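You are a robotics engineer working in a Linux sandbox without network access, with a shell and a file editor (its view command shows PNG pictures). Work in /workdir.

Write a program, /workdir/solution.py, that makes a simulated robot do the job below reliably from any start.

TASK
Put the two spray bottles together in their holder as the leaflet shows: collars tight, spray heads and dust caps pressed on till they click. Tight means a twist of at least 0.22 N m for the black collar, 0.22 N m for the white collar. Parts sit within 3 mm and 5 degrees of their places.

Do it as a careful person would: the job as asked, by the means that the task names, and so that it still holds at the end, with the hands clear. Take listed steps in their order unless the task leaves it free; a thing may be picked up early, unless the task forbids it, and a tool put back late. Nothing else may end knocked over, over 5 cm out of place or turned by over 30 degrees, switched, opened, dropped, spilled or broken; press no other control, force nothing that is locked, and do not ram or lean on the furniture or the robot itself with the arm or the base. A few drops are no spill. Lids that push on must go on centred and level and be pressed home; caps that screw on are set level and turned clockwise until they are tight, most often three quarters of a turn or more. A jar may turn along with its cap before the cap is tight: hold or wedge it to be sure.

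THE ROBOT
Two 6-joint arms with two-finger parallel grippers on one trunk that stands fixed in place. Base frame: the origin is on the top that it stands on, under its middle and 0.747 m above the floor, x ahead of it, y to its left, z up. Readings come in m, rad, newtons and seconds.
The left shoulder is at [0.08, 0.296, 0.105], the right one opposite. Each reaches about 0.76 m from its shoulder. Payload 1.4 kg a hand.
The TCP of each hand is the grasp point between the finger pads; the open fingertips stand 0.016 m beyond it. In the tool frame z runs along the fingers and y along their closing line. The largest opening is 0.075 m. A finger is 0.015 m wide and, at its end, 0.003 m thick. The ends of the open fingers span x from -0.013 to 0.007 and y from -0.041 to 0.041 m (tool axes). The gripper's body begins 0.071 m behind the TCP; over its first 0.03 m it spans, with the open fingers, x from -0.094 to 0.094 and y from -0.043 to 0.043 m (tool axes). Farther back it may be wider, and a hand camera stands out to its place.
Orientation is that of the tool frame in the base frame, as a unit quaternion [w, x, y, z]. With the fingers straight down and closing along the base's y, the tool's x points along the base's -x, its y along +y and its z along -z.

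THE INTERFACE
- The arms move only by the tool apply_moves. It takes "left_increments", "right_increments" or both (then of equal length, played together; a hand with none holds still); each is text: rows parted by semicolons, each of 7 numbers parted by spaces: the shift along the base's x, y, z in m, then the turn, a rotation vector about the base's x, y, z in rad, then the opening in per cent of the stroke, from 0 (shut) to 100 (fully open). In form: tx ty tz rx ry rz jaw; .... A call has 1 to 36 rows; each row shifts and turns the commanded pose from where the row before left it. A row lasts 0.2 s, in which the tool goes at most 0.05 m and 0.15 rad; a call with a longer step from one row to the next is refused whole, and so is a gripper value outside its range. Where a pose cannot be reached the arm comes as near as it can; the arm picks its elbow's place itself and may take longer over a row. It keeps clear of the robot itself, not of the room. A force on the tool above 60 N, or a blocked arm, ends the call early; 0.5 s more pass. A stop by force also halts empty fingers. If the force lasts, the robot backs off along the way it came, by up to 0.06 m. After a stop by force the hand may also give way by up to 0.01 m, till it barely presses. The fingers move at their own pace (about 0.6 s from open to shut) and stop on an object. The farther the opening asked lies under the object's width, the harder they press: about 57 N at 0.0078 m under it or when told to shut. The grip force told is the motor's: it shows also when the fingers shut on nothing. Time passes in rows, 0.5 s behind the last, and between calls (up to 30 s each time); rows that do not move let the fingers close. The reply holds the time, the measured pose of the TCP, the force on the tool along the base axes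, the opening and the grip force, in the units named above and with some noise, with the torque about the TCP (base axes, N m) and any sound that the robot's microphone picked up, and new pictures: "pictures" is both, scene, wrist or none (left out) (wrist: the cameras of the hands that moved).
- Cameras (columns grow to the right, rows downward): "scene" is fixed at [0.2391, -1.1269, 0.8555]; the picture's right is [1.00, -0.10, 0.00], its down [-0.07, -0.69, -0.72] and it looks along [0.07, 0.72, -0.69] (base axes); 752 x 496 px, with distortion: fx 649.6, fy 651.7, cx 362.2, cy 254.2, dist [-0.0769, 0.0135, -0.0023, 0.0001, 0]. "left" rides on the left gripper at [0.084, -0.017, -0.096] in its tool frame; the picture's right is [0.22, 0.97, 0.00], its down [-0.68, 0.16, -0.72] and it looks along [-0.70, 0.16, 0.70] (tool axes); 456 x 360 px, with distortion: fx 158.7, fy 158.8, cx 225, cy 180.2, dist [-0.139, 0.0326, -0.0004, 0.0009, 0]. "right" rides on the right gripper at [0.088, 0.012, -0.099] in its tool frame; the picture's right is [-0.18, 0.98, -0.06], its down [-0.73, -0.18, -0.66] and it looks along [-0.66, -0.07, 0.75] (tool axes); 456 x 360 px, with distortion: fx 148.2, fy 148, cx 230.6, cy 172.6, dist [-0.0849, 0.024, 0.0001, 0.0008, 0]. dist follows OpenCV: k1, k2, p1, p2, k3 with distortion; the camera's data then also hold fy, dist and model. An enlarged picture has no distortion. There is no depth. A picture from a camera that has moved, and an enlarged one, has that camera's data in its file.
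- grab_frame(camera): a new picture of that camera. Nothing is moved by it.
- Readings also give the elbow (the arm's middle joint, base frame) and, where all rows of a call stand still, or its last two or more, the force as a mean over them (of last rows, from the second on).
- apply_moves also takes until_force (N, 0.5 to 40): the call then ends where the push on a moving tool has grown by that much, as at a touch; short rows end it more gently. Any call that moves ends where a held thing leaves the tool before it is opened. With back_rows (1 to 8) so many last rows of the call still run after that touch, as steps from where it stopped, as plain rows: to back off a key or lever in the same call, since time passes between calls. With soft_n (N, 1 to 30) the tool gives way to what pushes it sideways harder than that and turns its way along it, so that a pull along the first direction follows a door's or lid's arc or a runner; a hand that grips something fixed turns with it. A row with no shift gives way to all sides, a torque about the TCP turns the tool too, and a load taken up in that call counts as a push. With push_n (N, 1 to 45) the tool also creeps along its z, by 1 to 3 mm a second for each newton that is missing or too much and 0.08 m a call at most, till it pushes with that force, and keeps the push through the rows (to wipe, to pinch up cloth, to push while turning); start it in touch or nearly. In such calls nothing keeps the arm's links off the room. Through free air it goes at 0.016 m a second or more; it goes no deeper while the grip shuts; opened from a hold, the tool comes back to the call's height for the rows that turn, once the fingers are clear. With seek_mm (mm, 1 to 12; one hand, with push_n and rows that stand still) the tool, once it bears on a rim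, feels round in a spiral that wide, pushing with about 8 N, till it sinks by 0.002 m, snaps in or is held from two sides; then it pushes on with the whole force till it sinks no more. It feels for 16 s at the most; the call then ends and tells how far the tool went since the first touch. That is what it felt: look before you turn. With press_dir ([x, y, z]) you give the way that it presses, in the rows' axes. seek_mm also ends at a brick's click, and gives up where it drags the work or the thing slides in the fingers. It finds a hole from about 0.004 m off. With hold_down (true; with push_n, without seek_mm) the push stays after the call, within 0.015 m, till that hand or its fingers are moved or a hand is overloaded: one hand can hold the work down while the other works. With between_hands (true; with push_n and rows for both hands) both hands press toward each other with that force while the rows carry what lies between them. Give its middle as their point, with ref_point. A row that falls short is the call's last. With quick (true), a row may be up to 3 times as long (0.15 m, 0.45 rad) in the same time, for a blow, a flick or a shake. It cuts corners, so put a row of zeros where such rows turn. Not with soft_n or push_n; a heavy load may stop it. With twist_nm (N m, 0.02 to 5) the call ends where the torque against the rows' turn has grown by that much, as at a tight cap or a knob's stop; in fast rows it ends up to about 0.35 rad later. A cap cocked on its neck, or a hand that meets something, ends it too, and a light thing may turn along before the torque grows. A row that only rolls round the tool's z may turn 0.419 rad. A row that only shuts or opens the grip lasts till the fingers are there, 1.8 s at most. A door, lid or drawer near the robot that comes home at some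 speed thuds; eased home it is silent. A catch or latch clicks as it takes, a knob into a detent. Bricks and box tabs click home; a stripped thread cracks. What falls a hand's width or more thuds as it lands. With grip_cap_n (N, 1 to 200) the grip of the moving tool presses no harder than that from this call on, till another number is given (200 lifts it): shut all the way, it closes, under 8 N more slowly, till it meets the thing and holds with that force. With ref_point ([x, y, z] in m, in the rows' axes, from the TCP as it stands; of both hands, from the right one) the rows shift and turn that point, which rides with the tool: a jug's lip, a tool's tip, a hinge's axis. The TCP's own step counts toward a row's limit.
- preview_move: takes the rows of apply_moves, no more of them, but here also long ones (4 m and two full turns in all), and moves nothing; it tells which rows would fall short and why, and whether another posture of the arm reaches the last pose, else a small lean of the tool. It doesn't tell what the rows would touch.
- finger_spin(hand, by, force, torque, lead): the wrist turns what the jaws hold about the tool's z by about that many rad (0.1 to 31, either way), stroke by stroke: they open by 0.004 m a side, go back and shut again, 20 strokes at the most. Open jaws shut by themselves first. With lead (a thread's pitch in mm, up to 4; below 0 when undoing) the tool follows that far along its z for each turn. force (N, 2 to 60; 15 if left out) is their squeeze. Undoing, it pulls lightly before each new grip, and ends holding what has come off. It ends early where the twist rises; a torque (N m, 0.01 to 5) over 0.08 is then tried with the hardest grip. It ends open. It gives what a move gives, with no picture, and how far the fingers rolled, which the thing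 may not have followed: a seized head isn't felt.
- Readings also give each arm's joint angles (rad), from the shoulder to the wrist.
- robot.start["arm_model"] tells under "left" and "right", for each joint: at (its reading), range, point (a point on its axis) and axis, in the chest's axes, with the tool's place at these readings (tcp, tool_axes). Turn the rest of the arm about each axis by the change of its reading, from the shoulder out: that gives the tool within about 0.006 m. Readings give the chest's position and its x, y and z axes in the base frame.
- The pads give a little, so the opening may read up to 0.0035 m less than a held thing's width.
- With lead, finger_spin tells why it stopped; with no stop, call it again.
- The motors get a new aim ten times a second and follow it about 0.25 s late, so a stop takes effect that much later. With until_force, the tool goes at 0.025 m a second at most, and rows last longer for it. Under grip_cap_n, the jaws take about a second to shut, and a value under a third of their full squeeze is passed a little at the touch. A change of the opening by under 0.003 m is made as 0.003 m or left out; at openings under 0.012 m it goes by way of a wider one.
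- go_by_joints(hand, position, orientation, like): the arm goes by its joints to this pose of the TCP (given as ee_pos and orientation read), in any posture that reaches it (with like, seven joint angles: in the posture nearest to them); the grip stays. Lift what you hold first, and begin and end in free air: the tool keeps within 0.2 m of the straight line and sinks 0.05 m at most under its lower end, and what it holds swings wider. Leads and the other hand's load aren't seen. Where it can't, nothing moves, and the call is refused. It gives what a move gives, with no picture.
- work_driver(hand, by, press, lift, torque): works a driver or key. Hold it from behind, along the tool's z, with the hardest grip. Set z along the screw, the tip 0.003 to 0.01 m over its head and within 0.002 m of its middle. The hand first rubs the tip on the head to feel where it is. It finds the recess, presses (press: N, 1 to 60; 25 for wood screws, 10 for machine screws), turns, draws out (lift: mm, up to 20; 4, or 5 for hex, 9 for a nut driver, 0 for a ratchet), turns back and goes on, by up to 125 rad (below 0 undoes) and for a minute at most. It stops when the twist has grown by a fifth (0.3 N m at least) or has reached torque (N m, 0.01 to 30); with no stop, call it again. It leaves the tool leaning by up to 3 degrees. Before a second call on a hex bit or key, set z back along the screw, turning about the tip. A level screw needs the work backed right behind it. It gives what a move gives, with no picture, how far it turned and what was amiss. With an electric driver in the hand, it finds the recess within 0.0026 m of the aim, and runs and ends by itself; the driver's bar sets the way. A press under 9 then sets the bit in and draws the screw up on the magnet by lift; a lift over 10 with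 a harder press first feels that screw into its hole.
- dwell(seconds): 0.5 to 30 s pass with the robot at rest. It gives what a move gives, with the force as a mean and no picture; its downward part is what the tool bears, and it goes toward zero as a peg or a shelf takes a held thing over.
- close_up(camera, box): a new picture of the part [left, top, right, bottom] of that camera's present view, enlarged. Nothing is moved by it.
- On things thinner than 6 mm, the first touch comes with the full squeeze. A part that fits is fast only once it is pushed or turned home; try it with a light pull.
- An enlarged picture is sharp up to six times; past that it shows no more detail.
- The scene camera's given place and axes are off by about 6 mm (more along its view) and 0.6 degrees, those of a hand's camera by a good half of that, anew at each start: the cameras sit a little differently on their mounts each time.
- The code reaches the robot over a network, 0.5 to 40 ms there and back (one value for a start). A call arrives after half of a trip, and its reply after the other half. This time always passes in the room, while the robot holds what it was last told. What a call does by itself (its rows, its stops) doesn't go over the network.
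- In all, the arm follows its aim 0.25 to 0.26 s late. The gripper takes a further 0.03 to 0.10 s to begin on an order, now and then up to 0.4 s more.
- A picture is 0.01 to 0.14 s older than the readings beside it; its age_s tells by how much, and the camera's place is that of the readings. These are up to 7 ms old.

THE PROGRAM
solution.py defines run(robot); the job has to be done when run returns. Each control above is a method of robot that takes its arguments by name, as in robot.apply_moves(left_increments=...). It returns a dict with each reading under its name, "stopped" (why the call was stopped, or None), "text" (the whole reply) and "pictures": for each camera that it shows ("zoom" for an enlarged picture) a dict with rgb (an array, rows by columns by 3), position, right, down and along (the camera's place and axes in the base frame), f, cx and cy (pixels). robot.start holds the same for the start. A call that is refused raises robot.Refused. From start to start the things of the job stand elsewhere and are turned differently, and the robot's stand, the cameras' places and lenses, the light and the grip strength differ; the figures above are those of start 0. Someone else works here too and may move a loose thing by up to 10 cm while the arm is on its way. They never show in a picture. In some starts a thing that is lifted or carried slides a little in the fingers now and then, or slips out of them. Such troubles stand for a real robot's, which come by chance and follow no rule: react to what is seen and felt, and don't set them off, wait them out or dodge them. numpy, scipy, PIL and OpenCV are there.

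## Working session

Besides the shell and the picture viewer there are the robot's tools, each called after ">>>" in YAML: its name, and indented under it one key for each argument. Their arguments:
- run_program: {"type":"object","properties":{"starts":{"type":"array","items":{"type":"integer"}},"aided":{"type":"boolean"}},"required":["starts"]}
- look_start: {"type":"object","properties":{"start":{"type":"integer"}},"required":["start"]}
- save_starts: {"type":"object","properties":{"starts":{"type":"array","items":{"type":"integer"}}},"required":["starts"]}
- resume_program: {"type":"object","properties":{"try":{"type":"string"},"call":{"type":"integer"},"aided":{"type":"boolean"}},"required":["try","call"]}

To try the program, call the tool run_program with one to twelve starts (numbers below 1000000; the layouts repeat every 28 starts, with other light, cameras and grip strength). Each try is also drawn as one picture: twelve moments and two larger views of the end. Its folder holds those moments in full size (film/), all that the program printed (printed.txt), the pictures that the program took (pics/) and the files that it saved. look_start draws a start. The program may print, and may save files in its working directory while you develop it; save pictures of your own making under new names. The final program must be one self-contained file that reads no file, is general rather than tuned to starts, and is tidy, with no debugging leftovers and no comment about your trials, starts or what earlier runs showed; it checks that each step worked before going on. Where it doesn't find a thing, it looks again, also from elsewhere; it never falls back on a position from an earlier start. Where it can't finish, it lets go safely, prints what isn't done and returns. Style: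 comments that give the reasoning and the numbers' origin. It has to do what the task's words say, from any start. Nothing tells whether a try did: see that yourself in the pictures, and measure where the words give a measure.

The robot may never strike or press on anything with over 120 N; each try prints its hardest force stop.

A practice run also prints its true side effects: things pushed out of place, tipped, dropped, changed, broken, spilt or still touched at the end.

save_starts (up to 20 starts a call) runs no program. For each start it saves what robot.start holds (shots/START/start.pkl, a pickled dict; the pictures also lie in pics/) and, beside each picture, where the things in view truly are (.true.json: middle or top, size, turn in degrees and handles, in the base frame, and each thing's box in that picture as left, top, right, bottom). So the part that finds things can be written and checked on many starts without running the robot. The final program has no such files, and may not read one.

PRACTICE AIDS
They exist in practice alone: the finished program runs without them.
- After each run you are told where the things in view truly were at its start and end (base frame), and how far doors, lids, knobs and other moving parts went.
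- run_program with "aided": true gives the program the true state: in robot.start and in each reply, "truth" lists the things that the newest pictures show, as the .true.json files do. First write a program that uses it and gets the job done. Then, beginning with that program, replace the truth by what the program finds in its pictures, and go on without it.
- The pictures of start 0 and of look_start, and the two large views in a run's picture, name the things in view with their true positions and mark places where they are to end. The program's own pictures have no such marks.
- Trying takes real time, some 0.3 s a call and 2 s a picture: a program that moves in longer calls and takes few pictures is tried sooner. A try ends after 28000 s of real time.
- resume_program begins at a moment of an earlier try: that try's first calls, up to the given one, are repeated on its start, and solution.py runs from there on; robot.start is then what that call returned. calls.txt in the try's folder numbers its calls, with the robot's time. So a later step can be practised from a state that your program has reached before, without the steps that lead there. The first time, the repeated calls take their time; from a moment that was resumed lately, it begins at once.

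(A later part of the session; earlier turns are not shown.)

```bash
cd /workdir && cat src/30_shapes.py
```

```text
# ---------------------------------------------------------------------------------------------
# Shapes. Each tells which of its edges an eye sees, and has convex hulls that hide other things.
# ---------------------------------------------------------------------------------------------

def hull(points):
    """The planes (normal, offset) of the points' convex hull."""
    return np.unique(ConvexHull(points).equations.round(6), axis=0)


def moved_hull(planes, T, grow=0.0):
    """The planes of a hull after the pose T (which may also scale), pushed outward by grow."""
    scale = norm(T[:3, 0])
    normals = planes[:, :3] @ T[:3, :3].T / scale
    return np.column_stack([normals, planes[:, 3] * scale - normals @ T[:3, 3] - grow])


def hidden(points, eye, hulls):
    """Which of the points have one of the hulls between them and the eye."""
    result = np.zeros(len(points), bool)
    for planes in hulls:
        at_eye = planes[:, :3] @ eye + planes[:, 3]
        if at_eye.max() < 0:
            continue
        slope = points @ planes[:, :3].T + planes[:, 3] - at_eye
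        slope[np.abs(slope) < 1e-12] = 1e-12
        crossing = -at_eye / slope
        enter = np.where(slope < 0, crossing, 0).max(1)
        leave = np.where(slope > 0, crossing, 1).min(1)
        result |= np.maximum(enter, 0) < np.minimum(leave, 1)
    return result


def outside(beyond):
    """Signed distance from a box, given how far a point lies beyond each of its pairs of faces."""
    return norm(np.maximum(beyond, 0)) + np.minimum(beyond.max(-1), 0)


def box_distance(points, length, width, low, high):
    return outside(np.abs(points - UP * (low + high) / 2) - [length / 2, width / 2, (high - low) / 2])


def rod_distance(points, a, b):
    along = np.clip(((points - a) * (b - a)).sum(-1) / ((b - a) ** 2).sum(-1), 0, 1)
    return norm(points - a - along[..., None] * (b - a))


def box_corners(x, y, z):
    return np.array([[a, b, c] for a in x for b in y for c in z], float)


def circle(centre, radius, spacing):
    around = np.linspace(0, 2 * math.pi, max(12, int(2 * math.pi * radius / spacing)), endpoint=False)
    return centre + radius * heading(around), heading(around + math.pi / 2)


def stretch(a, b, spacing):
    count = max(1, round(norm(b - a) / spacing))
    return a + np.outer((np.arange(count) + 0.5) / count, b - a), np.tile(unit(b - a), (count, 1))


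class Turned:
    """A part that is round about its z axis, which points up once the part is in its place.

    profile: (radius, z, shows as a ring) in mm, anticlockwise round the material.
    drums: (radius, from z, to z) in mm, cylinders that together enclose the part.
    """

    def __init__(self, scale, profile, drums, spacing):
        profile = np.array(profile, float)
        self.profile, self.rings = profile[:, :2] * MM * scale, profile[:, 2] > 0
        self.drums, self.spacing = np.array(drums) * MM * scale, spacing * MM
        self.radius = self.profile[:, 0].max()
        self.bottom, self.top = self.profile[:, 1].min(), self.profile[:, 1].max()
        self.middle = UP * (self.bottom + self.top) / 2
        rim = heading(np.arange(16) * math.pi / 8)
        pieces = [np.vstack([rim * r + UP * low, rim * r + UP * high]) for r, low, high in self.drums]
        self.hulls, self.corners = [hull(p) for p in pieces], np.vstack(pieces)
        # The section in 0.1 mm cells, shrunk by two so that a grazing ray does not count as blocked.
        half = (self.profile - [0, self.bottom]) / (0.1 * MM)
        width = int(half[:, 0].max()) + 4
        cells = np.zeros((int(half[:, 1].max()) + 8, 2 * width + 1), np.uint8)
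        for side in (1, -1):
            cv2.fillPoly(cells, [np.round(half * [side, 1] + [width, 4]).astype(np.int32)], 1)
        self.section = cv2.erode(cells, np.ones((5, 5), np.uint8))[:, width:] > 0

    def distance(self, points):
        r, low, high = self.drums.T
        z = points[..., 2:]
        return outside(np.stack([norm(points[..., :2])[..., None] - r, np.maximum(low - z, z - high)], -1)).min(-1)

    def balls(self):
        """Spheres (x, y, z, radius) that stand in for the part while it is carried."""
        found = []
        for r, low, high in self.drums:
            for z in np.linspace(low, high, 2 + int((high - low) / 0.02)):
                found += [[*(r * heading(a) + UP * z), 0] for a in np.arange(6) * math.pi / 3]
        return np.array(found)

    def blocks_itself(self, points, eye):
        steps = np.linspace(0.08, 1, 60) ** 2 * math.hypot(2 * self.radius, self.top - self.bottom)
        probes = points[:, None] + unit(eye - points)[:, None] * steps[:, None]
        rows = np.clip((probes[..., 2] - self.bottom) / (0.1 * MM) + 4.5, 0, self.section.shape[0] - 1)
        columns = np.minimum(norm(probes[..., :2]) / (0.1 * MM) + 0.5, self.section.shape[1] - 1)
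        return self.section[rows.astype(int), columns.astype(int)].any(1)

    def edges(self, eye):
        found = []
        faces = np.diff(self.profile, axis=0)[:, ::-1] * [1, -1]    # outward normals as (radial, z)
        for (r, z), ring, pair in zip(self.profile[1:], self.rings[1:], zip(faces, faces[1:])):
            points, tangents = circle(UP * z, r, self.spacing)
            # A soft bend of the profile shows only where one side of it faces the eye and one does not.
            towards = np.column_stack([points[:, :2] @ eye[:2] / r - r, np.full(len(points), eye[2] - z)])
            shows = ring | ((towards @ pair[0]) * (towards @ pair[1]) < 0)
            found.append((points[shows], tangents[shows]))
        bearing, away = math.atan2(eye[1], eye[0]), max(math.hypot(eye[0], eye[1]), 1e-9)
        for (r0, z0), (r1, z1) in zip(self.profile, self.profile[1:]):
            if z1 - z0 < 0.5 * MM:
                continue
            # The outline of a cone: the two straight lines on it whose normal is square to the ray.
            cosine = (r0 + (eye[2] - z0) * (r1 - r0) / (z1 - z0)) / away
            if abs(cosine) < 1:
                for side in heading(bearing + np.array([1, -1]) * math.acos(cosine)):
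                    a, b = side * r0 + UP * z0, side * r1 + UP * z1
                    found.append(stretch(a, b, self.spacing / max(norm(np.cross(unit(b - a), unit(eye - a))), 0.1)))
        points, tangents = (np.vstack(column) for column in zip(*found))
        seen = ~self.blocks_itself(points, eye)
        return points[seen], tangents[seen]


class Blocks:
    """Boxes (length, width, from z, to z, edge radius) on one axis, and circles (x, y, z, radius), in mm."""

    def __init__(self, scale, boxes, circles, spacing):
        self.boxes, self.spacing = np.array(boxes) * MM * scale, spacing * MM
        pieces = [box_corners((-l / 2, l / 2), (-w / 2, w / 2), (low, high)) for l, w, low, high, _ in self.boxes]
        self.hulls, self.corners = [hull(p) for p in pieces], np.vstack(pieces)
        self.cores = [moved_hull(h, np.eye(4), -0.1 * MM - box[4]) for h, box in zip(self.hulls, self.boxes)]
        self.top = self.corners[:, 2].max()
        self.middle = UP * self.top / 2
        self.sharp, self.rounded = [circle(c[:3], c[3], self.spacing / 2) for c in np.array(circles) * MM * scale], []
        for corners, rounding in zip(pieces, self.boxes[:, 4]):
            outward = np.sign(corners - corners.mean(0))
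            core = corners - rounding * outward
            for i, j in [(i, i + bit) for bit in (1, 2, 4) for i in range(8) if not i & bit]:
                if rounding:
                    self.rounded.append((*stretch(core[i], core[j], self.spacing), outward[i] + outward[j], rounding))
                elif outward[j, 2] > 0 or corners[i, 2] == 0:    # wood standing on wood shows no line
                    self.sharp.append(stretch(core[i], core[j], self.spacing))

    def distance(self, points):
        return np.min([box_distance(points, *box[:4]) for box in self.boxes], 0)

    def edges(self, eye):
        found = list(self.sharp)
        for points, tangents, outward, rounding in self.rounded:
            # A rounded edge shows only where the ray grazes it.
            normals = unit(np.cross(tangents, eye - points))
            normals *= np.sign(normals @ outward)[:, None]
            grazed = (normals * outward > -1e-9).all(1)
            found.append(((points + rounding * normals)[grazed], tangents[grazed]))
        points, tangents = (np.vstack(column) for column in zip(*found))
        seen = ~hidden(points, eye, self.cores)
        return points[seen], tangents[seen]


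class Fingers:
    """The two wedge-shaped fingers in the tool frame, at a given opening."""

    # Cross sections from the tip back: z, x from and to, y from and to (outward from the opening), mm.
    SECTIONS = [(14.2, -5.5, 7.0, -0.35, 2.0), (-13.6, -29.8, 7.5, 0.45, 6.7), (-45, -54, 6.7, 1.9, 20)]
    middle = np.zeros(3)

    def __init__(self, opening, sections=None):
        self.hulls, self.lines = [], []
        for side in (1, -1):
            cuts = [(box_corners(s[1:3], s[3:5] + opening / 2, s[:1]) * [1, side, 1])[[0, 1, 3, 2]]
                    for s in np.array(self.SECTIONS if sections is None else sections) * MM]
            self.hulls += [hull(np.vstack(pair)) for pair in zip(cuts, cuts[1:])]
            self.lines += [(a, b) for near, far in zip(cuts, cuts[1:]) for a, b in zip(near, far)]
            self.lines += list(zip(cuts[0], np.roll(cuts[0], 1, 0)))

    def edges(self, eye):
        """Only the outline: the faces are all the same dark grey."""
        points, tangents = (np.vstack(c) for c in zip(*[stretch(a, b, MM) for a, b in self.lines]))
        beyond = eye + 3 * (points - eye)
        aside = 0.3 * MM * unit(np.cross(tangents, points - eye))
        seen = hidden(beyond + aside, eye, self.hulls) != hidden(beyond - aside, eye, self.hulls)
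        return points[seen], tangents[seen]


def make_shapes(scale):
    """The kit, as measured in enlarged pictures. All its pieces vary in size by one common factor."""
    return {
        "holder": Blocks(scale, [(163, 95.9, 0, 7.5, 1.7), (126.8, 61.6, 7.5, 24.6, 0)],
                         [(x, 0, 24.6, 22.65) for x in (-32.7, 32.7)]
                         + [(x, y, 7.6, 3.75) for x in (-71.1, 71.1) for y in (-37.45, 37.45)], 4),
        "rack": Blocks(scale, [(106, 54.1, 0, 88.9, 0)], [], 3),
        "bottle": Turned(scale, [(0, 0, 0), (21.3, 0, 1), (22, 1.8, 0), (22, 58, 0), (21.7, 61, 0), (21, 64, 0),
                                 (20.1, 66.6, 0), (18.8, 69, 0), (17, 71.1, 0), (14.5, 73, 0), (10.2, 76, 0),
                                 (10.2, 90.8, 1), (7.05, 90.8, 1), (7.05, 5, 0), (0, 5, 0)],
                         [(22, 0, 68), (17.5, 68, 75), (10.3, 75, 90.8)], 1.5),
        # The pump's origin is the underside of its flange, which rests on the rack or the bottle.
        "pump": Turned(scale, [(0, -82, 0), (2, -82, 1), (2, -21, 0), (5.8, -21, 1), (5.8, 0, 0), (9.85, 0, 0),
                               (9.85, 1.1, 1), (6, 1.1, 0), (6, 13.7, 1), (5.2, 14.7, 0), (2.93, 14.7, 1),
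                               (2.93, 22.8, 1), (0, 22.8, 0)],
                       [(2, -82, -23), (5.3, -23, 0), (9.9, 0, 1.2), (6, 1.2, 14.7), (3, 14.7, 23)], 0.8),
        "collar": Turned(scale, [(10.8, 13, 0), (10.8, 0, 1), (14, 0, 1), (14, 14.6, 1), (10.55, 14.6, 0),
                                 (10.55, 20, 1), (6.56, 20, 1), (6.56, 13, 0), (10.8, 13, 0)],
                         [(14.1, 0, 14.6), (10.6, 14.6, 20.2)], 1),
        "head": Turned(scale, [(0, 0, 0), (7.2, 0, 1), (7.2, 13.25, 1), (6.27, 14.35, 1), (0, 14.35, 0)],
                       [(7.2, 0, 14.4)], 0.7),
        "cap": Turned(scale, [(0, 0, 0), (12.55, 0, 1), (12.55, 32.65, 0), (11.4, 33.9, 1), (0, 33.9, 0)],
                      [(12.6, 0, 33.9)], 1),
    }


class Leaflet:
    """The leaflet: a board that leans back 30 degrees over a flat foot. Its print faces -y."""

    WIDTH, LEAN, HEIGHT, FOOT = 0.425, 0.155, 0.268, 0.195    # it varies by 7 % as a whole

    def __init__(self, scale):
        self.corners = scale * np.array([[x, y, z] for x in (-self.WIDTH / 2, self.WIDTH / 2)
                                         for y, z in ((0, 0), (self.FOOT, 0), (self.LEAN, self.HEIGHT))])
        self.hulls = [hull(self.corners)]
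        self.middle = (self.corners.min(0) + self.corners.max(0)) / 2

    def distance(self, points):
        planes = self.hulls[0]
        return np.maximum((points @ planes[:, :3].T + planes[:, 3]).max(-1),
                          outside(np.abs(points - self.middle) - np.ptp(self.corners, axis=0) / 2))

    def edges(self, eye):
        rim = self.corners[[0, 3, 5, 2, 0]]
        return [np.vstack(c) for c in zip(*[stretch(a, b, 0.008) for a, b in zip(rim, rim[1:])])]


class Thing:
    """Something on the table. pose is None while it is in a hand or while its place is not known."""

    def __init__(self, name, shape, place=None):
        self.name, self.kind, self.shape, self.pose = name, name.split()[-1], shape, place

    @property
    def middle(self):
        return carry(self.pose, self.shape.middle)
```

```bash
cd /workdir && cat src/40_fitting.py src/50_calibration.py
```

```text
# ---------------------------------------------------------------------------------------------
# Pictures, and fitting shapes to the edges in them.
# ---------------------------------------------------------------------------------------------

def sample(image, pixels):
    """The image at sub-pixel places (any leading shape), with the channels last."""
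    flat = np.asarray(pixels, np.float32).reshape(-1, 2)
    rows = np.concatenate([flat, np.zeros((1024 - len(flat) % 1024, 2), np.float32)]).reshape(-1, 1024, 2)
    values = cv2.remap(image, rows, None, cv2.INTER_LINEAR, borderMode=cv2.BORDER_REPLICATE)
    values = values.reshape(rows.shape[0] * 1024, -1)
    return values[:len(flat)].reshape(np.shape(pixels)[:-1] + values.shape[1:])


class Picture:
    """eye: the camera's pose in the table frame. masks, balls: what the robot itself hides, in the camera's frame."""

    def __init__(self, data):
        self.rgb = np.asarray(data["rgb"])
        self.size = np.array(self.rgb.shape[1::-1])
        self.focal = np.array([data["f"], data.get("fy", data["f"])])
        self.centre = np.array([data["cx"], data["cy"]])
        self.lens = data.get("dist")
        axes = np.array([data["right"], data["down"], data["along"]]).T
        self.told = pose(Rotation.from_matrix(axes).as_matrix(), data["position"])
        self.smooth = cv2.GaussianBlur(self.rgb.astype(np.float32), (0, 0), 0.8)
        self.eye, self.masks, self.balls = self.told, [], np.zeros((0, 4))
        self.fields = {}

    def project(self, points):
        """Pixels of points given in the camera's frame (right, down, along)."""
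        flat = points[..., :2] / np.maximum(points[..., 2:], 1e-3)
        if self.lens is not None:
            k1, k2, p1, p2, k3 = self.lens
            x, y = flat[..., :1], flat[..., 1:]
            rr = np.minimum(x * x + y * y, 25)
            flat = flat * (1 + rr * (k1 + rr * (k2 + rr * k3))) + np.concatenate(
                [2 * p1 * x * y + p2 * (rr + 2 * x * x), p1 * (rr + 2 * y * y) + 2 * p2 * x * y], -1)
        return flat * self.focal + self.centre

    def rays(self, pixels):
        flat = (np.asarray(pixels, float) - self.centre) / self.focal
        if self.lens is not None:
            flat = cv2.undistortPoints(flat.reshape(-1, 1, 2), np.eye(3), np.asarray(self.lens, float)).reshape(flat.shape)
        return unit(np.concatenate([flat, np.ones_like(flat[..., :1])], -1))

    def holds(self, pixels, border=3):
        return ((pixels >= border) & (pixels <= self.size - 1 - border)).all(-1)

    def sees(self, points, blockers=()):
        """Which points (in the camera's frame) are in the picture with nothing before them."""
        away = norm(points)
        seen = (points[:, 2] > np.maximum(0.02, 0.35 * away)) & self.holds(self.project(points))
        points, away = points[seen], away[seen, None]
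        along = points / away @ self.balls[:, :3].T
        behind = (along > 0) & (along < away) & (norm(self.balls[:, :3]) ** 2 - along ** 2 < self.balls[:, 3] ** 2)
        seen[seen] = ~behind.any(1) & ~hidden(points, np.zeros(3), [*self.masks, *blockers])
        return seen

    def field(self, blur):
        """Per pixel (cos, sin) of twice the edge normal's angle, fading to 0 where there is no edge.

        It tells which way an edge runs whatever its contrast, so it serves for black, white and
        clear parts in any light.
        """
        if blur not in self.fields:
            image = cv2.GaussianBlur(np.sqrt(self.rgb.astype(np.float32) + 8), (0, 0), blur)
            gx, gy = cv2.Scharr(image, -1, 1, 0, scale=1 / 32), cv2.Scharr(image, -1, 0, 1, scale=1 / 32)
            xx, yy, xy = (gx * gx).sum(2), (gy * gy).sum(2), (gx * gy).sum(2)
            grain = 12 * np.percentile((xx + yy)[::3, ::3], 35) + (0.1 / blur) ** 2
            self.fields[blur] = np.dstack([xx - yy, 2 * xy]) / (xx + yy + np.float32(grain))[..., None]
        return self.fields[blur]


class Outline:
    """The edge points of a shape that one picture can show, with the shape at pose T in the camera."""

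    def __init__(self, picture, shape, T, blockers=()):
        self.picture = picture
        points, tangents = shape.edges(np.linalg.solve(T[:3, :3], -T[:3, 3]))
        seen = picture.sees(carry(T, points), blockers)
        self.points, self.tangents = points[seen], tangents[seen]
        self.share = seen.sum() / max(len(seen), 1)

    def pixels(self, T):
        return self.picture.project(carry(T, self.points))

    def normals(self, T):
        along = unit(self.picture.project(carry(T, self.points + 0.1 * MM * self.tangents)) - self.pixels(T))
        return np.column_stack([-along[:, 1], along[:, 0]])

    def doubled(self, T):
        x, y = self.normals(T).T
        return np.column_stack([x * x - y * y, 2 * x * y])

    def agreement(self, T):
        """Per point, from -1 to 1: how well the picture has an edge there that runs the same way."""
        return (sample(self.picture.field(1.0), self.pixels(T)) * self.doubled(T)).sum(1)

    def slide(self, T, reach, step):
        """Mean agreement for all shifts of up to reach pixels, on a grid of step pixels."""
        count = int(reach / step) + 1
        field = cv2.blur(self.picture.field(1.0 if step < 3 else 1.5), (step | 1, step | 1))[::step, ::step]
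        field = np.pad(field, ((count + 1, count + 1), (count + 1, count + 1), (0, 0)))
        cells = np.round(self.pixels(T) / step).astype(int) + 1
        low, high = cells.min(0), cells.max(0) + 1
        stencil = np.zeros((high[1] - low[1], high[0] - low[0], 2), np.float32)
        np.add.at(stencil, (cells[:, 1] - low[1], cells[:, 0] - low[0]), self.doubled(T))
        window = field[low[1]:high[1] + 2 * count, low[0]:high[0] + 2 * count]
        shifts = np.arange(-count, count + 1) * step
        return cv2.matchTemplate(window, stencil, cv2.TM_CCORR) / len(cells), np.dstack(np.meshgrid(shifts, shifts))

    def crossings(self, T, reach):
        """Along each point's normal: where edges cross it (pixels) and how clear they are (0 to 1)."""
        pixels, normals = self.pixels(T), self.normals(T)
        offsets = np.arange(-reach - 1, reach + 1.01, 0.5)
        line = pixels[:, None] + offsets[:, None] * normals[:, None]
        beside = (normals[:, ::-1] * [1.5, -1.5])[:, None]
        colours = sum(sample(self.picture.smooth, line + k * beside) for k in (-1, 0, 1))
        slope = norm(colours[:, 2:] - colours[:, :-2])
        before, here, after = slope[:, :-2], slope[:, 1:-1], slope[:, 2:]
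        peak = (here > before) & (here >= after)
        places = offsets[2:-2] + 0.25 * (after - before) / np.maximum(2 * here - before - after, 1e-6) * peak
        runs = (sample(self.picture.field(1.0), line[:, 2:-2]) * self.doubled(T)[:, None]).sum(-1)
        # A ripple on the flank of a strong edge (sharpening leaves those) is not an edge of its own.
        leading = here / np.maximum(ndimage.maximum_filter1d(here, 13, axis=1), 1e-6)
        return places, peak * np.clip(runs, 0, 1) ** 2 * np.sqrt(leading)


class Fit:
    """Least-squares fit of parameters x so that shapes lie on the edges of their pictures.

    views: (picture, shape, blockers in that camera's frame); place(x): each shape's pose in its camera.
    The prior is 0 +- spread. reaches: how far (pixels) edges are sought in each round.
    """

    def __init__(self, views, place, spread, start=None, reaches=(7, 4, 2.5)):
        spread = np.asarray(spread, float)
        self.x = np.zeros(len(spread)) if start is None else np.array(start, float)
        self.score, self.share, self.information = 0.0, 0.0, np.zeros((len(spread),) * 2)
        for reach in reaches:
            self.outlines = [Outline(picture, shape, T, blockers)
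                             for (picture, shape, blockers), T in zip(views, place(self.x))]
            if sum(len(o.points) for o in self.outlines) < 12:
                self.score = 0.0
                break
            self.round(place, spread, reach)
            self.share = max(o.share for o in self.outlines)
        self.poses = place(self.x)
        self.surprise = norm(self.x / spread)

    def round(self, place, spread, reach):
        def pixels(x):
            return np.vstack([o.pixels(T) for o, T in zip(self.outlines, place(x))])

        pairs = list(zip(self.outlines, place(self.x)))
        normals, here = np.vstack([o.normals(T) for o, T in pairs]), pixels(self.x)
        places, clarity = (np.vstack(c) for c in zip(*[o.crossings(T, reach) for o, T in pairs]))
        J = np.column_stack([((pixels(self.x + step) - here) * normals).sum(1) for step in np.diag(spread) * 1e-3]) * 1e3
        rows, step = np.arange(len(J)), np.zeros(len(spread))
        for width in np.geomspace(0.6 * reach, max(0.25 * reach, 0.8), 6):
            gap = places - (J @ step)[:, None]
            trust = clarity * np.exp(-0.5 * (gap / width) ** 2)
            best = trust.argmax(1)
            # Neighbouring points err together, so each counts as if it were 2 pixels uncertain.
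            weight = trust[rows, best] / 2.0 ** 2
            normal = J.T @ (J * weight[:, None])
            step = np.linalg.solve(normal + np.eye(len(spread)), J.T @ (weight * places[rows, best]) - self.x / spread)
        self.x = self.x + step * spread
        self.information = normal / np.outer(spread, spread)
        self.support = trust[rows, best]
        self.score = self.support.mean()


def likely_places(picture, shape, guesses, blockers, reach, count=3):
    """Pairs of a guess's number and a pose near it (reach m across the view) at which the outline suits the picture."""
    found = []
    for number, T in enumerate(guesses):
        outline = Outline(picture, shape, T, blockers)
        if len(outline.points) < 12:
            continue
        middle = carry(T, shape.middle)
        span = min(reach * picture.focal[0] * norm(middle) / middle[2] ** 2, picture.size[0] / 2)
        step = int(np.clip(np.ptp(outline.pixels(T), axis=0).max() / 70, 1, 4))
        scores, shifts = outline.slide(T, span, step)
        scores = scores * (1 - 0.25 * (norm(shifts) / span) ** 2)
        tops = np.argwhere(scores == ndimage.maximum_filter(scores, 7))
        for row, column in tops[np.argsort(-scores[tuple(tops.T)])[:count]]:
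            ray = picture.rays(picture.project(middle) + shifts[row, column])
            found.append((scores[row, column], number, shifted(T, ray * middle[2] / ray[2] - middle)))
    return [f[1:] for f in sorted(found, key=lambda f: -f[0])[:count]]


def best_fit(fits):
    return max(fits, key=lambda fit: fit.score, default=None)


def fit_resting(picture, shape, guesses, blockers, reach, height=0.002, count=3):
    """Fit a shape that rests like one of the guesses (table frame), give or take reach sideways and height upward."""
    to_camera, fits = inverse(picture.eye), []
    for number, T in likely_places(picture, shape, to_camera @ np.array(guesses), blockers, reach, count):
        guess = guesses[number]
        middle = carry(guess, shape.middle)
        seen = carry(picture.eye @ T, shape.middle)
        ray = unit(seen - picture.eye[:3, 3])
        shift = seen - middle - (ray * (seen - middle)[2] / ray[2] if ray[2] < -0.3 else 0)

        def moved(x):
            return upright(middle + x[:3], x[3]) @ shifted(guess, -middle)

        widest = np.clip(np.ptp(picture.project(carry(T, shape.corners)), axis=0).max() / 14, 4, 14)
        fit = Fit([(picture, shape, blockers)], lambda x: [to_camera @ moved(x)], [0.03, 0.03, height, 0.3], [*shift, 0],
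                  np.geomspace(widest, 2.5, 4))
        fit.pose = moved(fit.x)
        fits.append(fit)
    return best_fit(fits)


# ---------------------------------------------------------------------------------------------
# Calibration. The readings are some degrees off, far more than the parts' play allows, so the arm
# is measured against the holder, which is screwed down. "Table frame": the base frame, made level
# with the table top and with z = 0 on it.
# ---------------------------------------------------------------------------------------------

class Calibration:
    # name: (expected value, spread), after the errors that the robot's description names.
    PRIORS = {
        "offset": ([0] * 6, [0.015, 0.02, 0.03, 0.06, 0.04, 0.04]),              # joint zeros, rad
        "flex": ([0, 0.0007, 0.0015, 0.003, 0.003, 0], [1e-6, 7e-4, 1e-3, 4e-3, 4e-3, 1e-6]),    # rad per N m
        "play": ([0.002, 0.002], [0.001, 0.001]),                                # turret, wrist; rad
        "stand": ([0, 0, 0.005, 0, 0], [0.012, 0.012, 0.007, 0.01, 0.01]),       # shift and lean of the foot
        "mount": ([0] * 6, [0.005] * 3 + [0.006] * 3),                           # hand camera
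        "holder": ([0] * 3, [0.05, 0.05, 0.2]),                                  # x, y, turn
        "scale": ([1], [0.04]),
    }

    def __init__(self, links, told_mount, holder=np.eye(4), **priors):
        self.links, self.told_mount, self.first_holder = links, told_mount, holder
        self.mean, self.spread = (np.concatenate(c) for c in zip(*{**self.PRIORS, **priors}.values()))
        self.hand_views, self.finger_views = [], []
        self.adopt(np.zeros(len(self.mean)))

    def adopt(self, x):
        self.x = x
        cuts = np.cumsum([len(mean) for mean, _ in self.PRIORS.values()])
        self.value = value = dict(zip(self.PRIORS, np.split(self.mean + self.spread * x, cuts)))
        self.stand = pose(rot([*value["stand"][3:], 0]), self.links.foot + value["stand"][:3]) @ upright(-self.links.foot)
        self.mount = nudged(self.told_mount, value["mount"])
        self.holder = nudged(self.first_holder, np.insert(value["holder"], 2, [0, 0, 0]))
        self.scale = value["scale"][0]

    def error(self, q, lag):
        """True joint angles less the read ones. lag (-1 to 1): where the turret sits in its play."""
        torque = self.links.gravity(q)
        error = self.value["offset"] + self.value["flex"] * torque
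        error[..., 0] += self.value["play"][0] * lag
        error[..., 3:5] += self.value["play"][1] * np.tanh(torque[..., 3:5] / 0.05)
        return error

    def tool(self, q, lag=0.0):
        """The true tool pose in the table frame for read joint angles."""
        return self.stand @ self.links.tool(q + self.error(q, lag))

    def joints(self, T):
        """The true joint angles for tool poses in the table frame."""
        return self.links.joints(inverse(self.stand) @ T)

    def reading(self, true_joints):
        """What the joints read when they truly stand at these angles."""
        return true_joints - self.error(true_joints - self.error(true_joints, 0.0), 0.0)

    @staticmethod
    def weight(fit, shift, turn):
        """Whitening matrix of a six-parameter fit, with a floor for what the model leaves out."""
        spread = np.linalg.inv(fit.information + np.eye(6)) + np.diag([shift ** 2] * 3 + [turn ** 2] * 3)
        return np.linalg.cholesky(np.linalg.inv(spread)).T

    def misfits(self):
        """Whitened errors, a row for each view. The holder was fitted at scale 1."""
        rows = [weight @ between(seen, inverse(self.mount)) for seen, weight in self.finger_views]
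        if self.hand_views:
            q, lag, seen, weight = (np.array(c) for c in zip(*self.hand_views))
            expected = inverse(self.tool(q, lag) @ self.mount) @ self.holder
            expected[:, :3, 3] /= self.scale
            rows += list((weight @ between(seen, expected)[..., None])[..., 0])
        return np.array(rows)

    def solve(self):
        def residuals(x):
            self.adopt(x)
            return np.concatenate([self.misfits().ravel(), x])

        self.adopt(least_squares(residuals, self.x, loss="soft_l1", f_scale=2.0, max_nfev=40).x)
```

```bash
cd /workdir && cat src/60_hand.py src/70_planner.py
```

```text
# ---------------------------------------------------------------------------------------------
# The working hand: moves given in the table frame, and its camera.
# ---------------------------------------------------------------------------------------------

STROKE = 0.075
ROW_SECONDS = 0.2
MOST_ROWS = 36


class Trouble(Exception):
    """A step did not go as it should."""


def close_up(robot, camera, whole, points):
    """An enlarged picture round points in the camera's frame, or None if they are out of view."""
    pixels = whole.project(points[points[:, 2] > 0.01])
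    if not whole.holds(pixels).any():
        return None
    low, high = np.maximum(pixels.min(0), 0), np.minimum(pixels.max(0), whole.size - 1)
    half = whole.size / 2 * min(max(((high - low) / whole.size).max(), 1 / 6), 0.98)    # sharp up to six times
    middle = np.clip((low + high) / 2, half, whole.size - half)
    box = [int(round(v)) for v in (*(middle - half), *(middle + half))]
    return Picture(robot.close_up(camera=camera, box=box)["pictures"]["zoom"])


class Hand:
    def __init__(self, robot, side):
        self.robot, self.side = robot, side
        model = robot.start["arm_model"][side]
        self.links = Links(model)
        self.q, self.lag = self.links.from_readings(model["at"]), 0.0
        self.aim = self.links.tool(self.q)    # the commanded pose, in the readings' terms
        self.whole = Picture(robot.start["pictures"][side])
        self.calibration = Calibration(self.links, inverse(self.aim) @ self.whole.told)
        self.note(robot.start)
        self.asked_opening = min(self.opening, STROKE)

    def note(self, reply):
        w, x, y, z = reply[self.side + "_orientation"]
        self.read = pose(Rotation.from_quat([x, y, z, w]).as_matrix(), reply[self.side + "_ee_pos"])
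        coarse, fine = self.links.from_readings(reply[self.side + "_joint angles"]), self.links.joints(self.read)
        self.turn_to(fine if np.abs(fine - coarse).max() < 0.03 else coarse)
        self.opening = reply[self.side + "_width"]
        self.force = np.array(reply.get(self.side + "_mean force", reply[self.side + "_wrist_force"]))
        return reply

    def turn_to(self, q):
        play = max(self.calibration.value["play"][0], 1e-4)
        self.lag, self.q = float(np.clip(self.lag - (q[0] - self.q[0]) / play, -1, 1)), q

    @property
    def tool(self):
        return self.calibration.tool(self.q, self.lag)

    @property
    def joints(self):
        return self.q + self.calibration.error(self.q, self.lag)

    def rows(self, steps):
        jaw = 100 * self.asked_opening / STROKE
        return {self.side + "_increments": "; ".join(" ".join(f"{v:.6f}" for v in (*step, jaw)) for step in steps)}

    def play(self, steps, **options):
        """Run rows of steps, in as many calls as it takes; ends at the first call that is stopped."""
        for first in range(0, len(steps), MOST_ROWS):
            part = steps[first:first + MOST_ROWS]
            reply = self.note(self.robot.apply_moves(**self.rows(part), **options))
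            for step in part:
                self.aim = nudged(self.aim, step)
            if reply["stopped"] or "push_n" in options or "soft_n" in options:
                self.aim = self.read
            if reply["stopped"]:
                break
        return reply

    def steps_through(self, true_joints):
        aims = np.concatenate([[self.aim], self.links.tool(self.calibration.reading(true_joints))])
        steps = []
        for step in between(aims[:-1], aims[1:]):
            pieces = math.ceil(max(norm(step[:3]) / 0.048, norm(step[3:]) / 0.145, 1e-6))
            steps += [step / pieces] * pieces
        return steps

    def follow(self, true_joints):
        reply = self.play(self.steps_through(true_joints) + [np.zeros(6)])
        if reply["stopped"]:
            raise Trouble(f"the arm was stopped on its way ({reply['stopped']})")

    def step_to(self, T):
        """The step from the present aim to the one that brings the tool to T."""
        q = self.calibration.joints(T)
        if not self.links.slack(self.calibration.reading(q)) > -0.01:
            raise Trouble("a pose is out of reach")
        return between(self.aim, self.links.tool(self.calibration.reading(q)))

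    def glide(self, step, speed=0.08, **options):
        count = math.ceil(max(norm(step[:3]) / (speed * ROW_SECONDS), norm(step[3:]) / 0.1, 1))
        return self.play([step / count] * count + [np.zeros(6)], **options)

    def line(self, T, speed=0.08, **options):
        return self.glide(self.step_to(T), speed, **options)

    def grip(self, opening, **options):
        self.asked_opening = float(np.clip(opening, 0, STROKE))
        return self.play([np.zeros(6)] * 2, **options)


# ---------------------------------------------------------------------------------------------
# Keeping clear. The arm is a set of spheres (x, y, z, radius in mm), sized from pictures of it.
# ---------------------------------------------------------------------------------------------

FINGER_BALLS = np.array([(6, 1, 14.5, 1.5), (-5, 1, 14.5, 1.5), (5, 2, 3, 2.5), (-13, 2, 3, 2.5), (4, 4, -12, 4),
                         (-10, 4, -12, 4), (-25, 4, -12, 4), (1, 8, -29, 7), (-17, 8, -29, 7), (-35, 8, -29, 7),
                         (-2, 12, -45, 10), (-25, 12, -45, 10), (-48, 12, -45, 10), (-3, 20, -62, 14),
                         (-32, 20, -62, 14), (-62, 18, -62, 14), (-90, 18, -64, 13)]) * MM
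FINGERTIPS = [side * len(FINGER_BALLS) + ball for side in (0, 1) for ball in range(4)]
BODY_BALLS = np.array([(x, y, -85, 17) for x in (-5, -45, -85) for y in (-33, 0, 33)] + [(-85, 0, -108, 18)]
                      + [(-44, 0, z, 33) for z in (-115, -150, -185)]) * MM
WRIST_BALLS = np.array([(55, 0, -74, 42), (40, 0, -35, 38), (0, 0, 0, 48)]) * MM
FOREARM_BALLS = np.array([(0, 0, 0, 55), (50, 0, 50, 48), (100, 0, 60, 38), (150, 0, 60, 38), (200, 0, 60, 38)]) * MM
UPPER_ARM_BALLS = np.array([(0, 0, 130, 40), (0, 0, 170, 40), (0, 0, 210, 40)]) * MM
MAST_BALLS = np.array([(-140 * s, 0, 110 + 410 * s, 26) for s in np.linspace(0, 1, 16)]
                      + [(-140, 0, 560, 28), (-115, 0, 640, 75)]) * MM
GRIPPER_BODY = hull(box_corners((-0.1, 0.012), (-0.075, 0.075), (-0.2, -0.045)))
GRIPPER_SHADE = hull(box_corners((-0.1, 0.018), (-0.065, 0.065), (-0.2, 0.02)))    # with the open fingers and a border
CEILING = 0.68       # a shelf hangs over the table a little above the mast's head
ELBOW_BACK = -0.7    # rad; the shoulder leans back no farther than the robot parks it, as the room behind is unseen


class Room:
    """What the arms must keep clear of."""

    def __init__(self):
        mast = Turned(1, [(0, 0, 0), (50, 0, 0), (50, 100, 0), (0, 100, 0)], [(50, 0, 45), (40, 45, 100)], 9)
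        self.things, self.arms = [Thing("mast", mast, np.eye(4))], []
        self.unseen = 0.3    # things not yet found may stand this high; the leaflet is the tallest
        self.inside, self.walls = np.zeros((0, 2)), None

    def widen(self, centres, radius=0.0):
        """Take discs as lying inside the room. Walls are straight, so none cuts their convex hull."""
        rims = np.reshape(centres, (-1, 1, 3)) + np.reshape(radius, (-1, 1, 1)) * heading(np.arange(12) * math.pi / 6)
        outline = ConvexHull(np.vstack([self.inside, rims.reshape(-1, 3)[:, :2]]))
        self.inside, self.walls = outline.points[outline.vertices], outline.equations

    def placed(self, but=()):
        return [thing for thing in self.things if thing.pose is not None and thing not in but]

    def gaps(self, points, ignore=()):
        """Distance of points (a list of them) from the things and arms, counted up to 0.15 m."""
        gap = np.full(len(points), 0.15)
        groups = [group for arm in self.arms if arm not in ignore for group in zip(*arm.balls(arm.joints, arm.opening)[1:])]
        for centres, radii in groups + [(MAST_BALLS[:, :3], MAST_BALLS[:, 3])]:
            middle = centres.mean(0)
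            near = np.flatnonzero(cdist(points, [middle])[:, 0] < gap + (norm(centres - middle) + radii).max())
            gap[near] = np.minimum(gap[near], (cdist(points[near], centres) - radii).min(1))
        for thing in self.placed(ignore):
            size = norm(thing.shape.corners - thing.shape.middle).max()
            near = np.flatnonzero(cdist(points, [thing.middle])[:, 0] < gap + size)
            gap[near] = np.minimum(gap[near], thing.shape.distance(carry(inverse(thing.pose), points[near])))
        return gap

    def locate(self, picture, eye, own=None):
        """Note in a picture where it was taken from, and what the arms hide in it."""
        balls = MAST_BALLS
        for arm in self.arms:
            _, centres, radii = arm.balls(arm.joints, arm.opening)
            skip = 2 * (arm is own)
            balls = np.vstack([balls, np.column_stack([np.vstack(centres[skip:]), np.concatenate(radii[skip:])])])
        balls = np.column_stack([carry(inverse(eye), balls[:, :3]), balls[:, 3]])
        picture.eye, picture.balls = eye, balls[norm(balls[:, :3]) > 1.3 * balls[:, 3]]    # the mast's head may be the eye
        return picture

    def blockers(self, picture, but=(), grow=-0.5 * MM):
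        to_camera = inverse(picture.eye)
        return [moved_hull(h, to_camera @ thing.pose, grow) for thing in self.placed(but) for h in thing.shape.hulls]


class Arm(Hand):
    """A hand that knows the room round it."""

    def __init__(self, robot, side, room):
        super().__init__(robot, side)
        self.room, self.random = room, np.random.default_rng(0)
        foot = Thing(side + " foot", Blocks(1, [(74, 200, 0, 22, 0), (72, 72, 22, 145, 0)], [], 50), upright(self.links.foot))
        _, centres, radii = self.balls(self.joints, self.opening)
        room.widen(np.vstack(centres), np.concatenate(radii))
        room.widen(carry(foot.pose, foot.shape.corners))
        room.things.append(foot)
        room.arms.append(self)

    def framed(self, picture):
        calibration = self.calibration
        # The camera's axes are told to a digit more than the tool's quaternion.
        fine = self.links.joints(pose((picture.told @ inverse(calibration.told_mount))[:3, :3], self.read[:3, 3]))
        if np.abs(fine - self.q).max() < 0.02:
            self.q = fine
        picture.masks = [moved_hull(h, inverse(calibration.mount), 0.5 * MM) for h in Fingers(self.opening).hulls + [GRIPPER_BODY]]
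        return self.room.locate(picture, self.tool @ calibration.mount, self)

    def glance(self):
        return self.framed(Picture(self.robot.grab_frame(camera=self.side)["pictures"][self.side]))

    def look(self, points):
        """A close-up of points in the table frame, or None if they are out of view."""
        picture = close_up(self.robot, self.side, self.whole, carry(inverse(self.tool @ self.calibration.mount), points))
        return picture and self.framed(picture)

    def tool_balls(self, opening, load):
        fingers = FINGER_BALLS + [0, opening / 2, 0, 0]
        mount = self.calibration.mount
        camera = mount[:3, 3] - 0.013 * mount[:3, 2]
        stalk = [(*(camera + share * (np.array([-0.02, 0, -0.125]) - camera)), 0.01) for share in (0.3, 0.6)]
        return np.vstack([fingers, fingers * [1, -1, 1, 1], BODY_BALLS, [(*camera, 0.02)], stalk, *load])

    def balls(self, q, opening, load=()):
        """For true joint angles: the links' frames, and centres and radii of the spheres, the hand's first."""
        F = [self.calibration.stand @ frame for frame in self.links.frames(q)]
        groups = [(F[5], self.tool_balls(opening, load)), (F[3], WRIST_BALLS), (F[2], FOREARM_BALLS), (F[1], UPPER_ARM_BALLS)]
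        return F, [carry(frame, balls[:, :3]) for frame, balls in groups], [balls[:, 3] for _, balls in groups]

    def ball_gaps(self, q, opening, load=(), ignore=()):
        """For true joint angles: the gap of each sphere."""
        F, centres, radii = self.balls(q, opening, load)
        points, room = np.concatenate(centres, -2), self.room
        gap = room.gaps(points.reshape(-1, 3), [self, *ignore]).reshape(points.shape[:-1])
        gap = np.minimum(gap, points[..., 2] - room.unseen * (norm(points[..., :2] - self.links.foot[:2]) > 0.13))
        gap = np.minimum(gap, CEILING - points[..., 2])
        # The room's known outline is no wall itself, so the usual margin is not kept from it.
        gap = np.minimum(gap, 0.03 - (points[..., :2] @ room.walls[:, :2].T + room.walls[:, 2]).max(-1)) - np.concatenate(radii)
        # The hand against its own shoulder, upper arm and the near half of the forearm. These places
        # are known far better than the room's, so the gaps count threefold.
        own = gap[..., :len(radii[0])]
        for frame, a, b, radius in [(F[1], [0, -0.015, 0], [0, 0.015, 0], 0.046), (F[1], [0, 0, 0.04], [0, 0, UPPER_ARM], 0.04),
                                    (F[2], [0.05, 0, 0.06], [0.18, 0, 0.06], 0.035)]:
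            own[:] = np.minimum(own, 3 * (rod_distance(centres[0], carry(frame, [a]), carry(frame, [b])) - radius - radii[0]))
        return gap

    def slack(self, q):
        """The room that the joints have left at true angles q (rad)."""
        return np.minimum(self.links.slack(self.calibration.reading(q)), np.nan_to_num(q[..., 1] - ELBOW_BACK))

    def route(self, start, goal, opening, load=(), margin=0.025):
        """Waypoints (true joint angles) between which the joints may move evenly, or None."""
        ends, random = np.array([start, goal]), self.random
        end_gaps = self.ball_gaps(ends, opening, load)

        def advance(a, b):
            """How far the arm gets from a towards b, and whether that is all the way."""
            way = np.linspace(a, b, 3 + int(np.abs(b - a).max() / 0.03))
            # Next to either end a sphere may be as close as it is there; the demand grows on the way.
            away = np.abs(way[1:, None] - ends).max(-1)
            needed = np.minimum((end_gaps - MM + 0.03 * away[..., None]).min(1), margin)
            clear = (self.ball_gaps(way[1:], opening, load) > needed).all(-1)
            return (b, True) if clear.all() else (way[int(0.8 * clear.argmin())], False)

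        def search():
            """Grow a tree of ways from each end until they meet."""
            trees = [[[start]], [[goal]]]
            for number in range(400):
                spread = random.uniform(0.1, min(0.3 + 0.01 * number, 1))
                target = (start + random.beta(0.6, 0.6) * (goal - start)
                          + spread * (random.normal(size=6) * [0.7, 0.7, 0.7, 0.7, 0.4, 0.7] - [0, 0.5, 0.3, 0, 0, 0]))
                if self.slack(target) < 0.02:
                    continue
                for tree in trees[::1 if number % 2 else -1]:
                    nearest = min(tree, key=lambda way: norm(way[-1] - target))
                    target, met = advance(nearest[-1], target)
                    tree.append(nearest + [target])
                if met:
                    return trees[0][-1] + trees[1][-1][-2::-1]
            return None

        if advance(start, goal)[1]:
            return [start, goal]
        ways = [way for way in (search(), search(), search()) if way]
        if not ways:
            return None
        way = min(ways, key=lambda way: norm(np.diff(way, axis=0)).sum())
        for _ in range(25):
            i, j = np.sort(random.choice(len(way) - 1, 2, replace=False))
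            a, b = (way[k] + random.uniform() * (way[k + 1] - way[k]) for k in (i, j))
            if advance(a, b)[1]:
                way = way[:i + 1] + [a, b] + way[j + 1:]
        return way

    def timed(self, waypoints, speed):
        """Joint angles row by row: speed (m/s) at the tool at most, eased at both ends."""
        fine = np.vstack([np.linspace(a, b, 40) for a, b in zip(waypoints, waypoints[1:])])
        tools = self.links.tool(fine)
        steps = between(tools[:-1], tools[1:])
        rows = np.max([norm(steps[:, :3]) / (speed * ROW_SECONDS), norm(steps[:, 3:]) / 0.14,
                       np.abs(np.diff(fine, axis=0)).max(1) / 0.16], 0)
        clock = np.concatenate([[0], np.cumsum(rows + 1e-9)])
        pace = np.array([0.3, 0.7] + [1.0] * max(math.ceil(clock[-1] - 2), 0) + [0.7, 0.3])
        return np.column_stack([np.interp(np.cumsum(pace) / pace.sum() * clock[-1], clock, joint) for joint in fine.T])

    def try_travel(self, goals, load=(), speed=0.2):
        """Go to the first of a few goals (true joint angles) to which there is a clear way; False if none."""
        for goal in goals[:3]:
            way = self.route(self.joints, goal, max(self.opening, self.asked_opening), load)
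            if way:
                self.follow(self.timed(way, speed))
                return True
        return False

    def travel(self, goal, load=(), speed=0.2):
        if not (self.slack(goal) > 0 and self.try_travel([goal], load, speed)):
            raise Trouble(f"there is no clear way for the {self.side} arm")

    def rise(self, height):
        """Take the TCP straight up, which needs no map. The tool tips outward as far as the wrist demands."""
        T, tips = self.tool, np.linspace(0, 1.2, 61)
        tipped = rot(np.outer(tips, heading(self.joints[0] - math.pi / 2))) @ T[:3, :3]

        def way_up(aside):
            way = [self.joints]
            for up in np.arange(0.005, max(height - T[2, 3], 0) + 0.03, 0.02):
                q = self.calibration.joints(pose(tipped, T[:3, 3] + aside + UP * up))
                way += list(q[(self.slack(q) > 0.02) & (tips >= up)][:1])
            return way

        def clearance(way):
            _, centres, radii = self.balls(np.array(way[1:]), self.opening)
            return (self.room.gaps(centres[0].reshape(-1, 3), [self]) - np.tile(radii[0], len(way) - 1)).min()

        # The leaflet overhangs, so a hand right behind it steps aside first.
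        way = way_up(0)
        if clearance(way) < 0.015:
            way = max((way_up(0.015 * heading(k * math.pi / 4)) for k in range(8)), key=clearance)
        self.follow(self.timed(way, 0.12))

    def viewpoints(self, target, near, far, margin=0.02):
        """True joint angles from which the camera sees the target beyond the fingertips, and its poses there."""
        bearing = math.atan2(*(target - self.links.foot)[1::-1])
        q = self.random.uniform([bearing - 1.4, ELBOW_BACK, 0.5, 0, 0.6, -2], [bearing + 1.4, 1, 2.3, 1.5, 2.55, 2], (25000, 6))
        eyes = self.calibration.stand @ self.links.tool(q) @ self.calibration.mount
        local = carry(inverse(eyes), target)
        away, gripper = norm(local), moved_hull(GRIPPER_SHADE, inverse(self.calibration.mount))
        good = (away > near) & (away < far) & (eyes[:, 2, 3] - target[2] > 0.5 * away) & (local[:, 2] > 0.57 * away)
        good = np.flatnonzero(good & self.whole.holds(self.whole.project(local), 45) & ~hidden(local, np.zeros(3), [gripper]))[:600]
        good = good[(self.slack(q[good]) > 0.05) & (self.ball_gaps(q[good], self.opening).min(-1) > margin)]
        return q[good], eyes[good]
```

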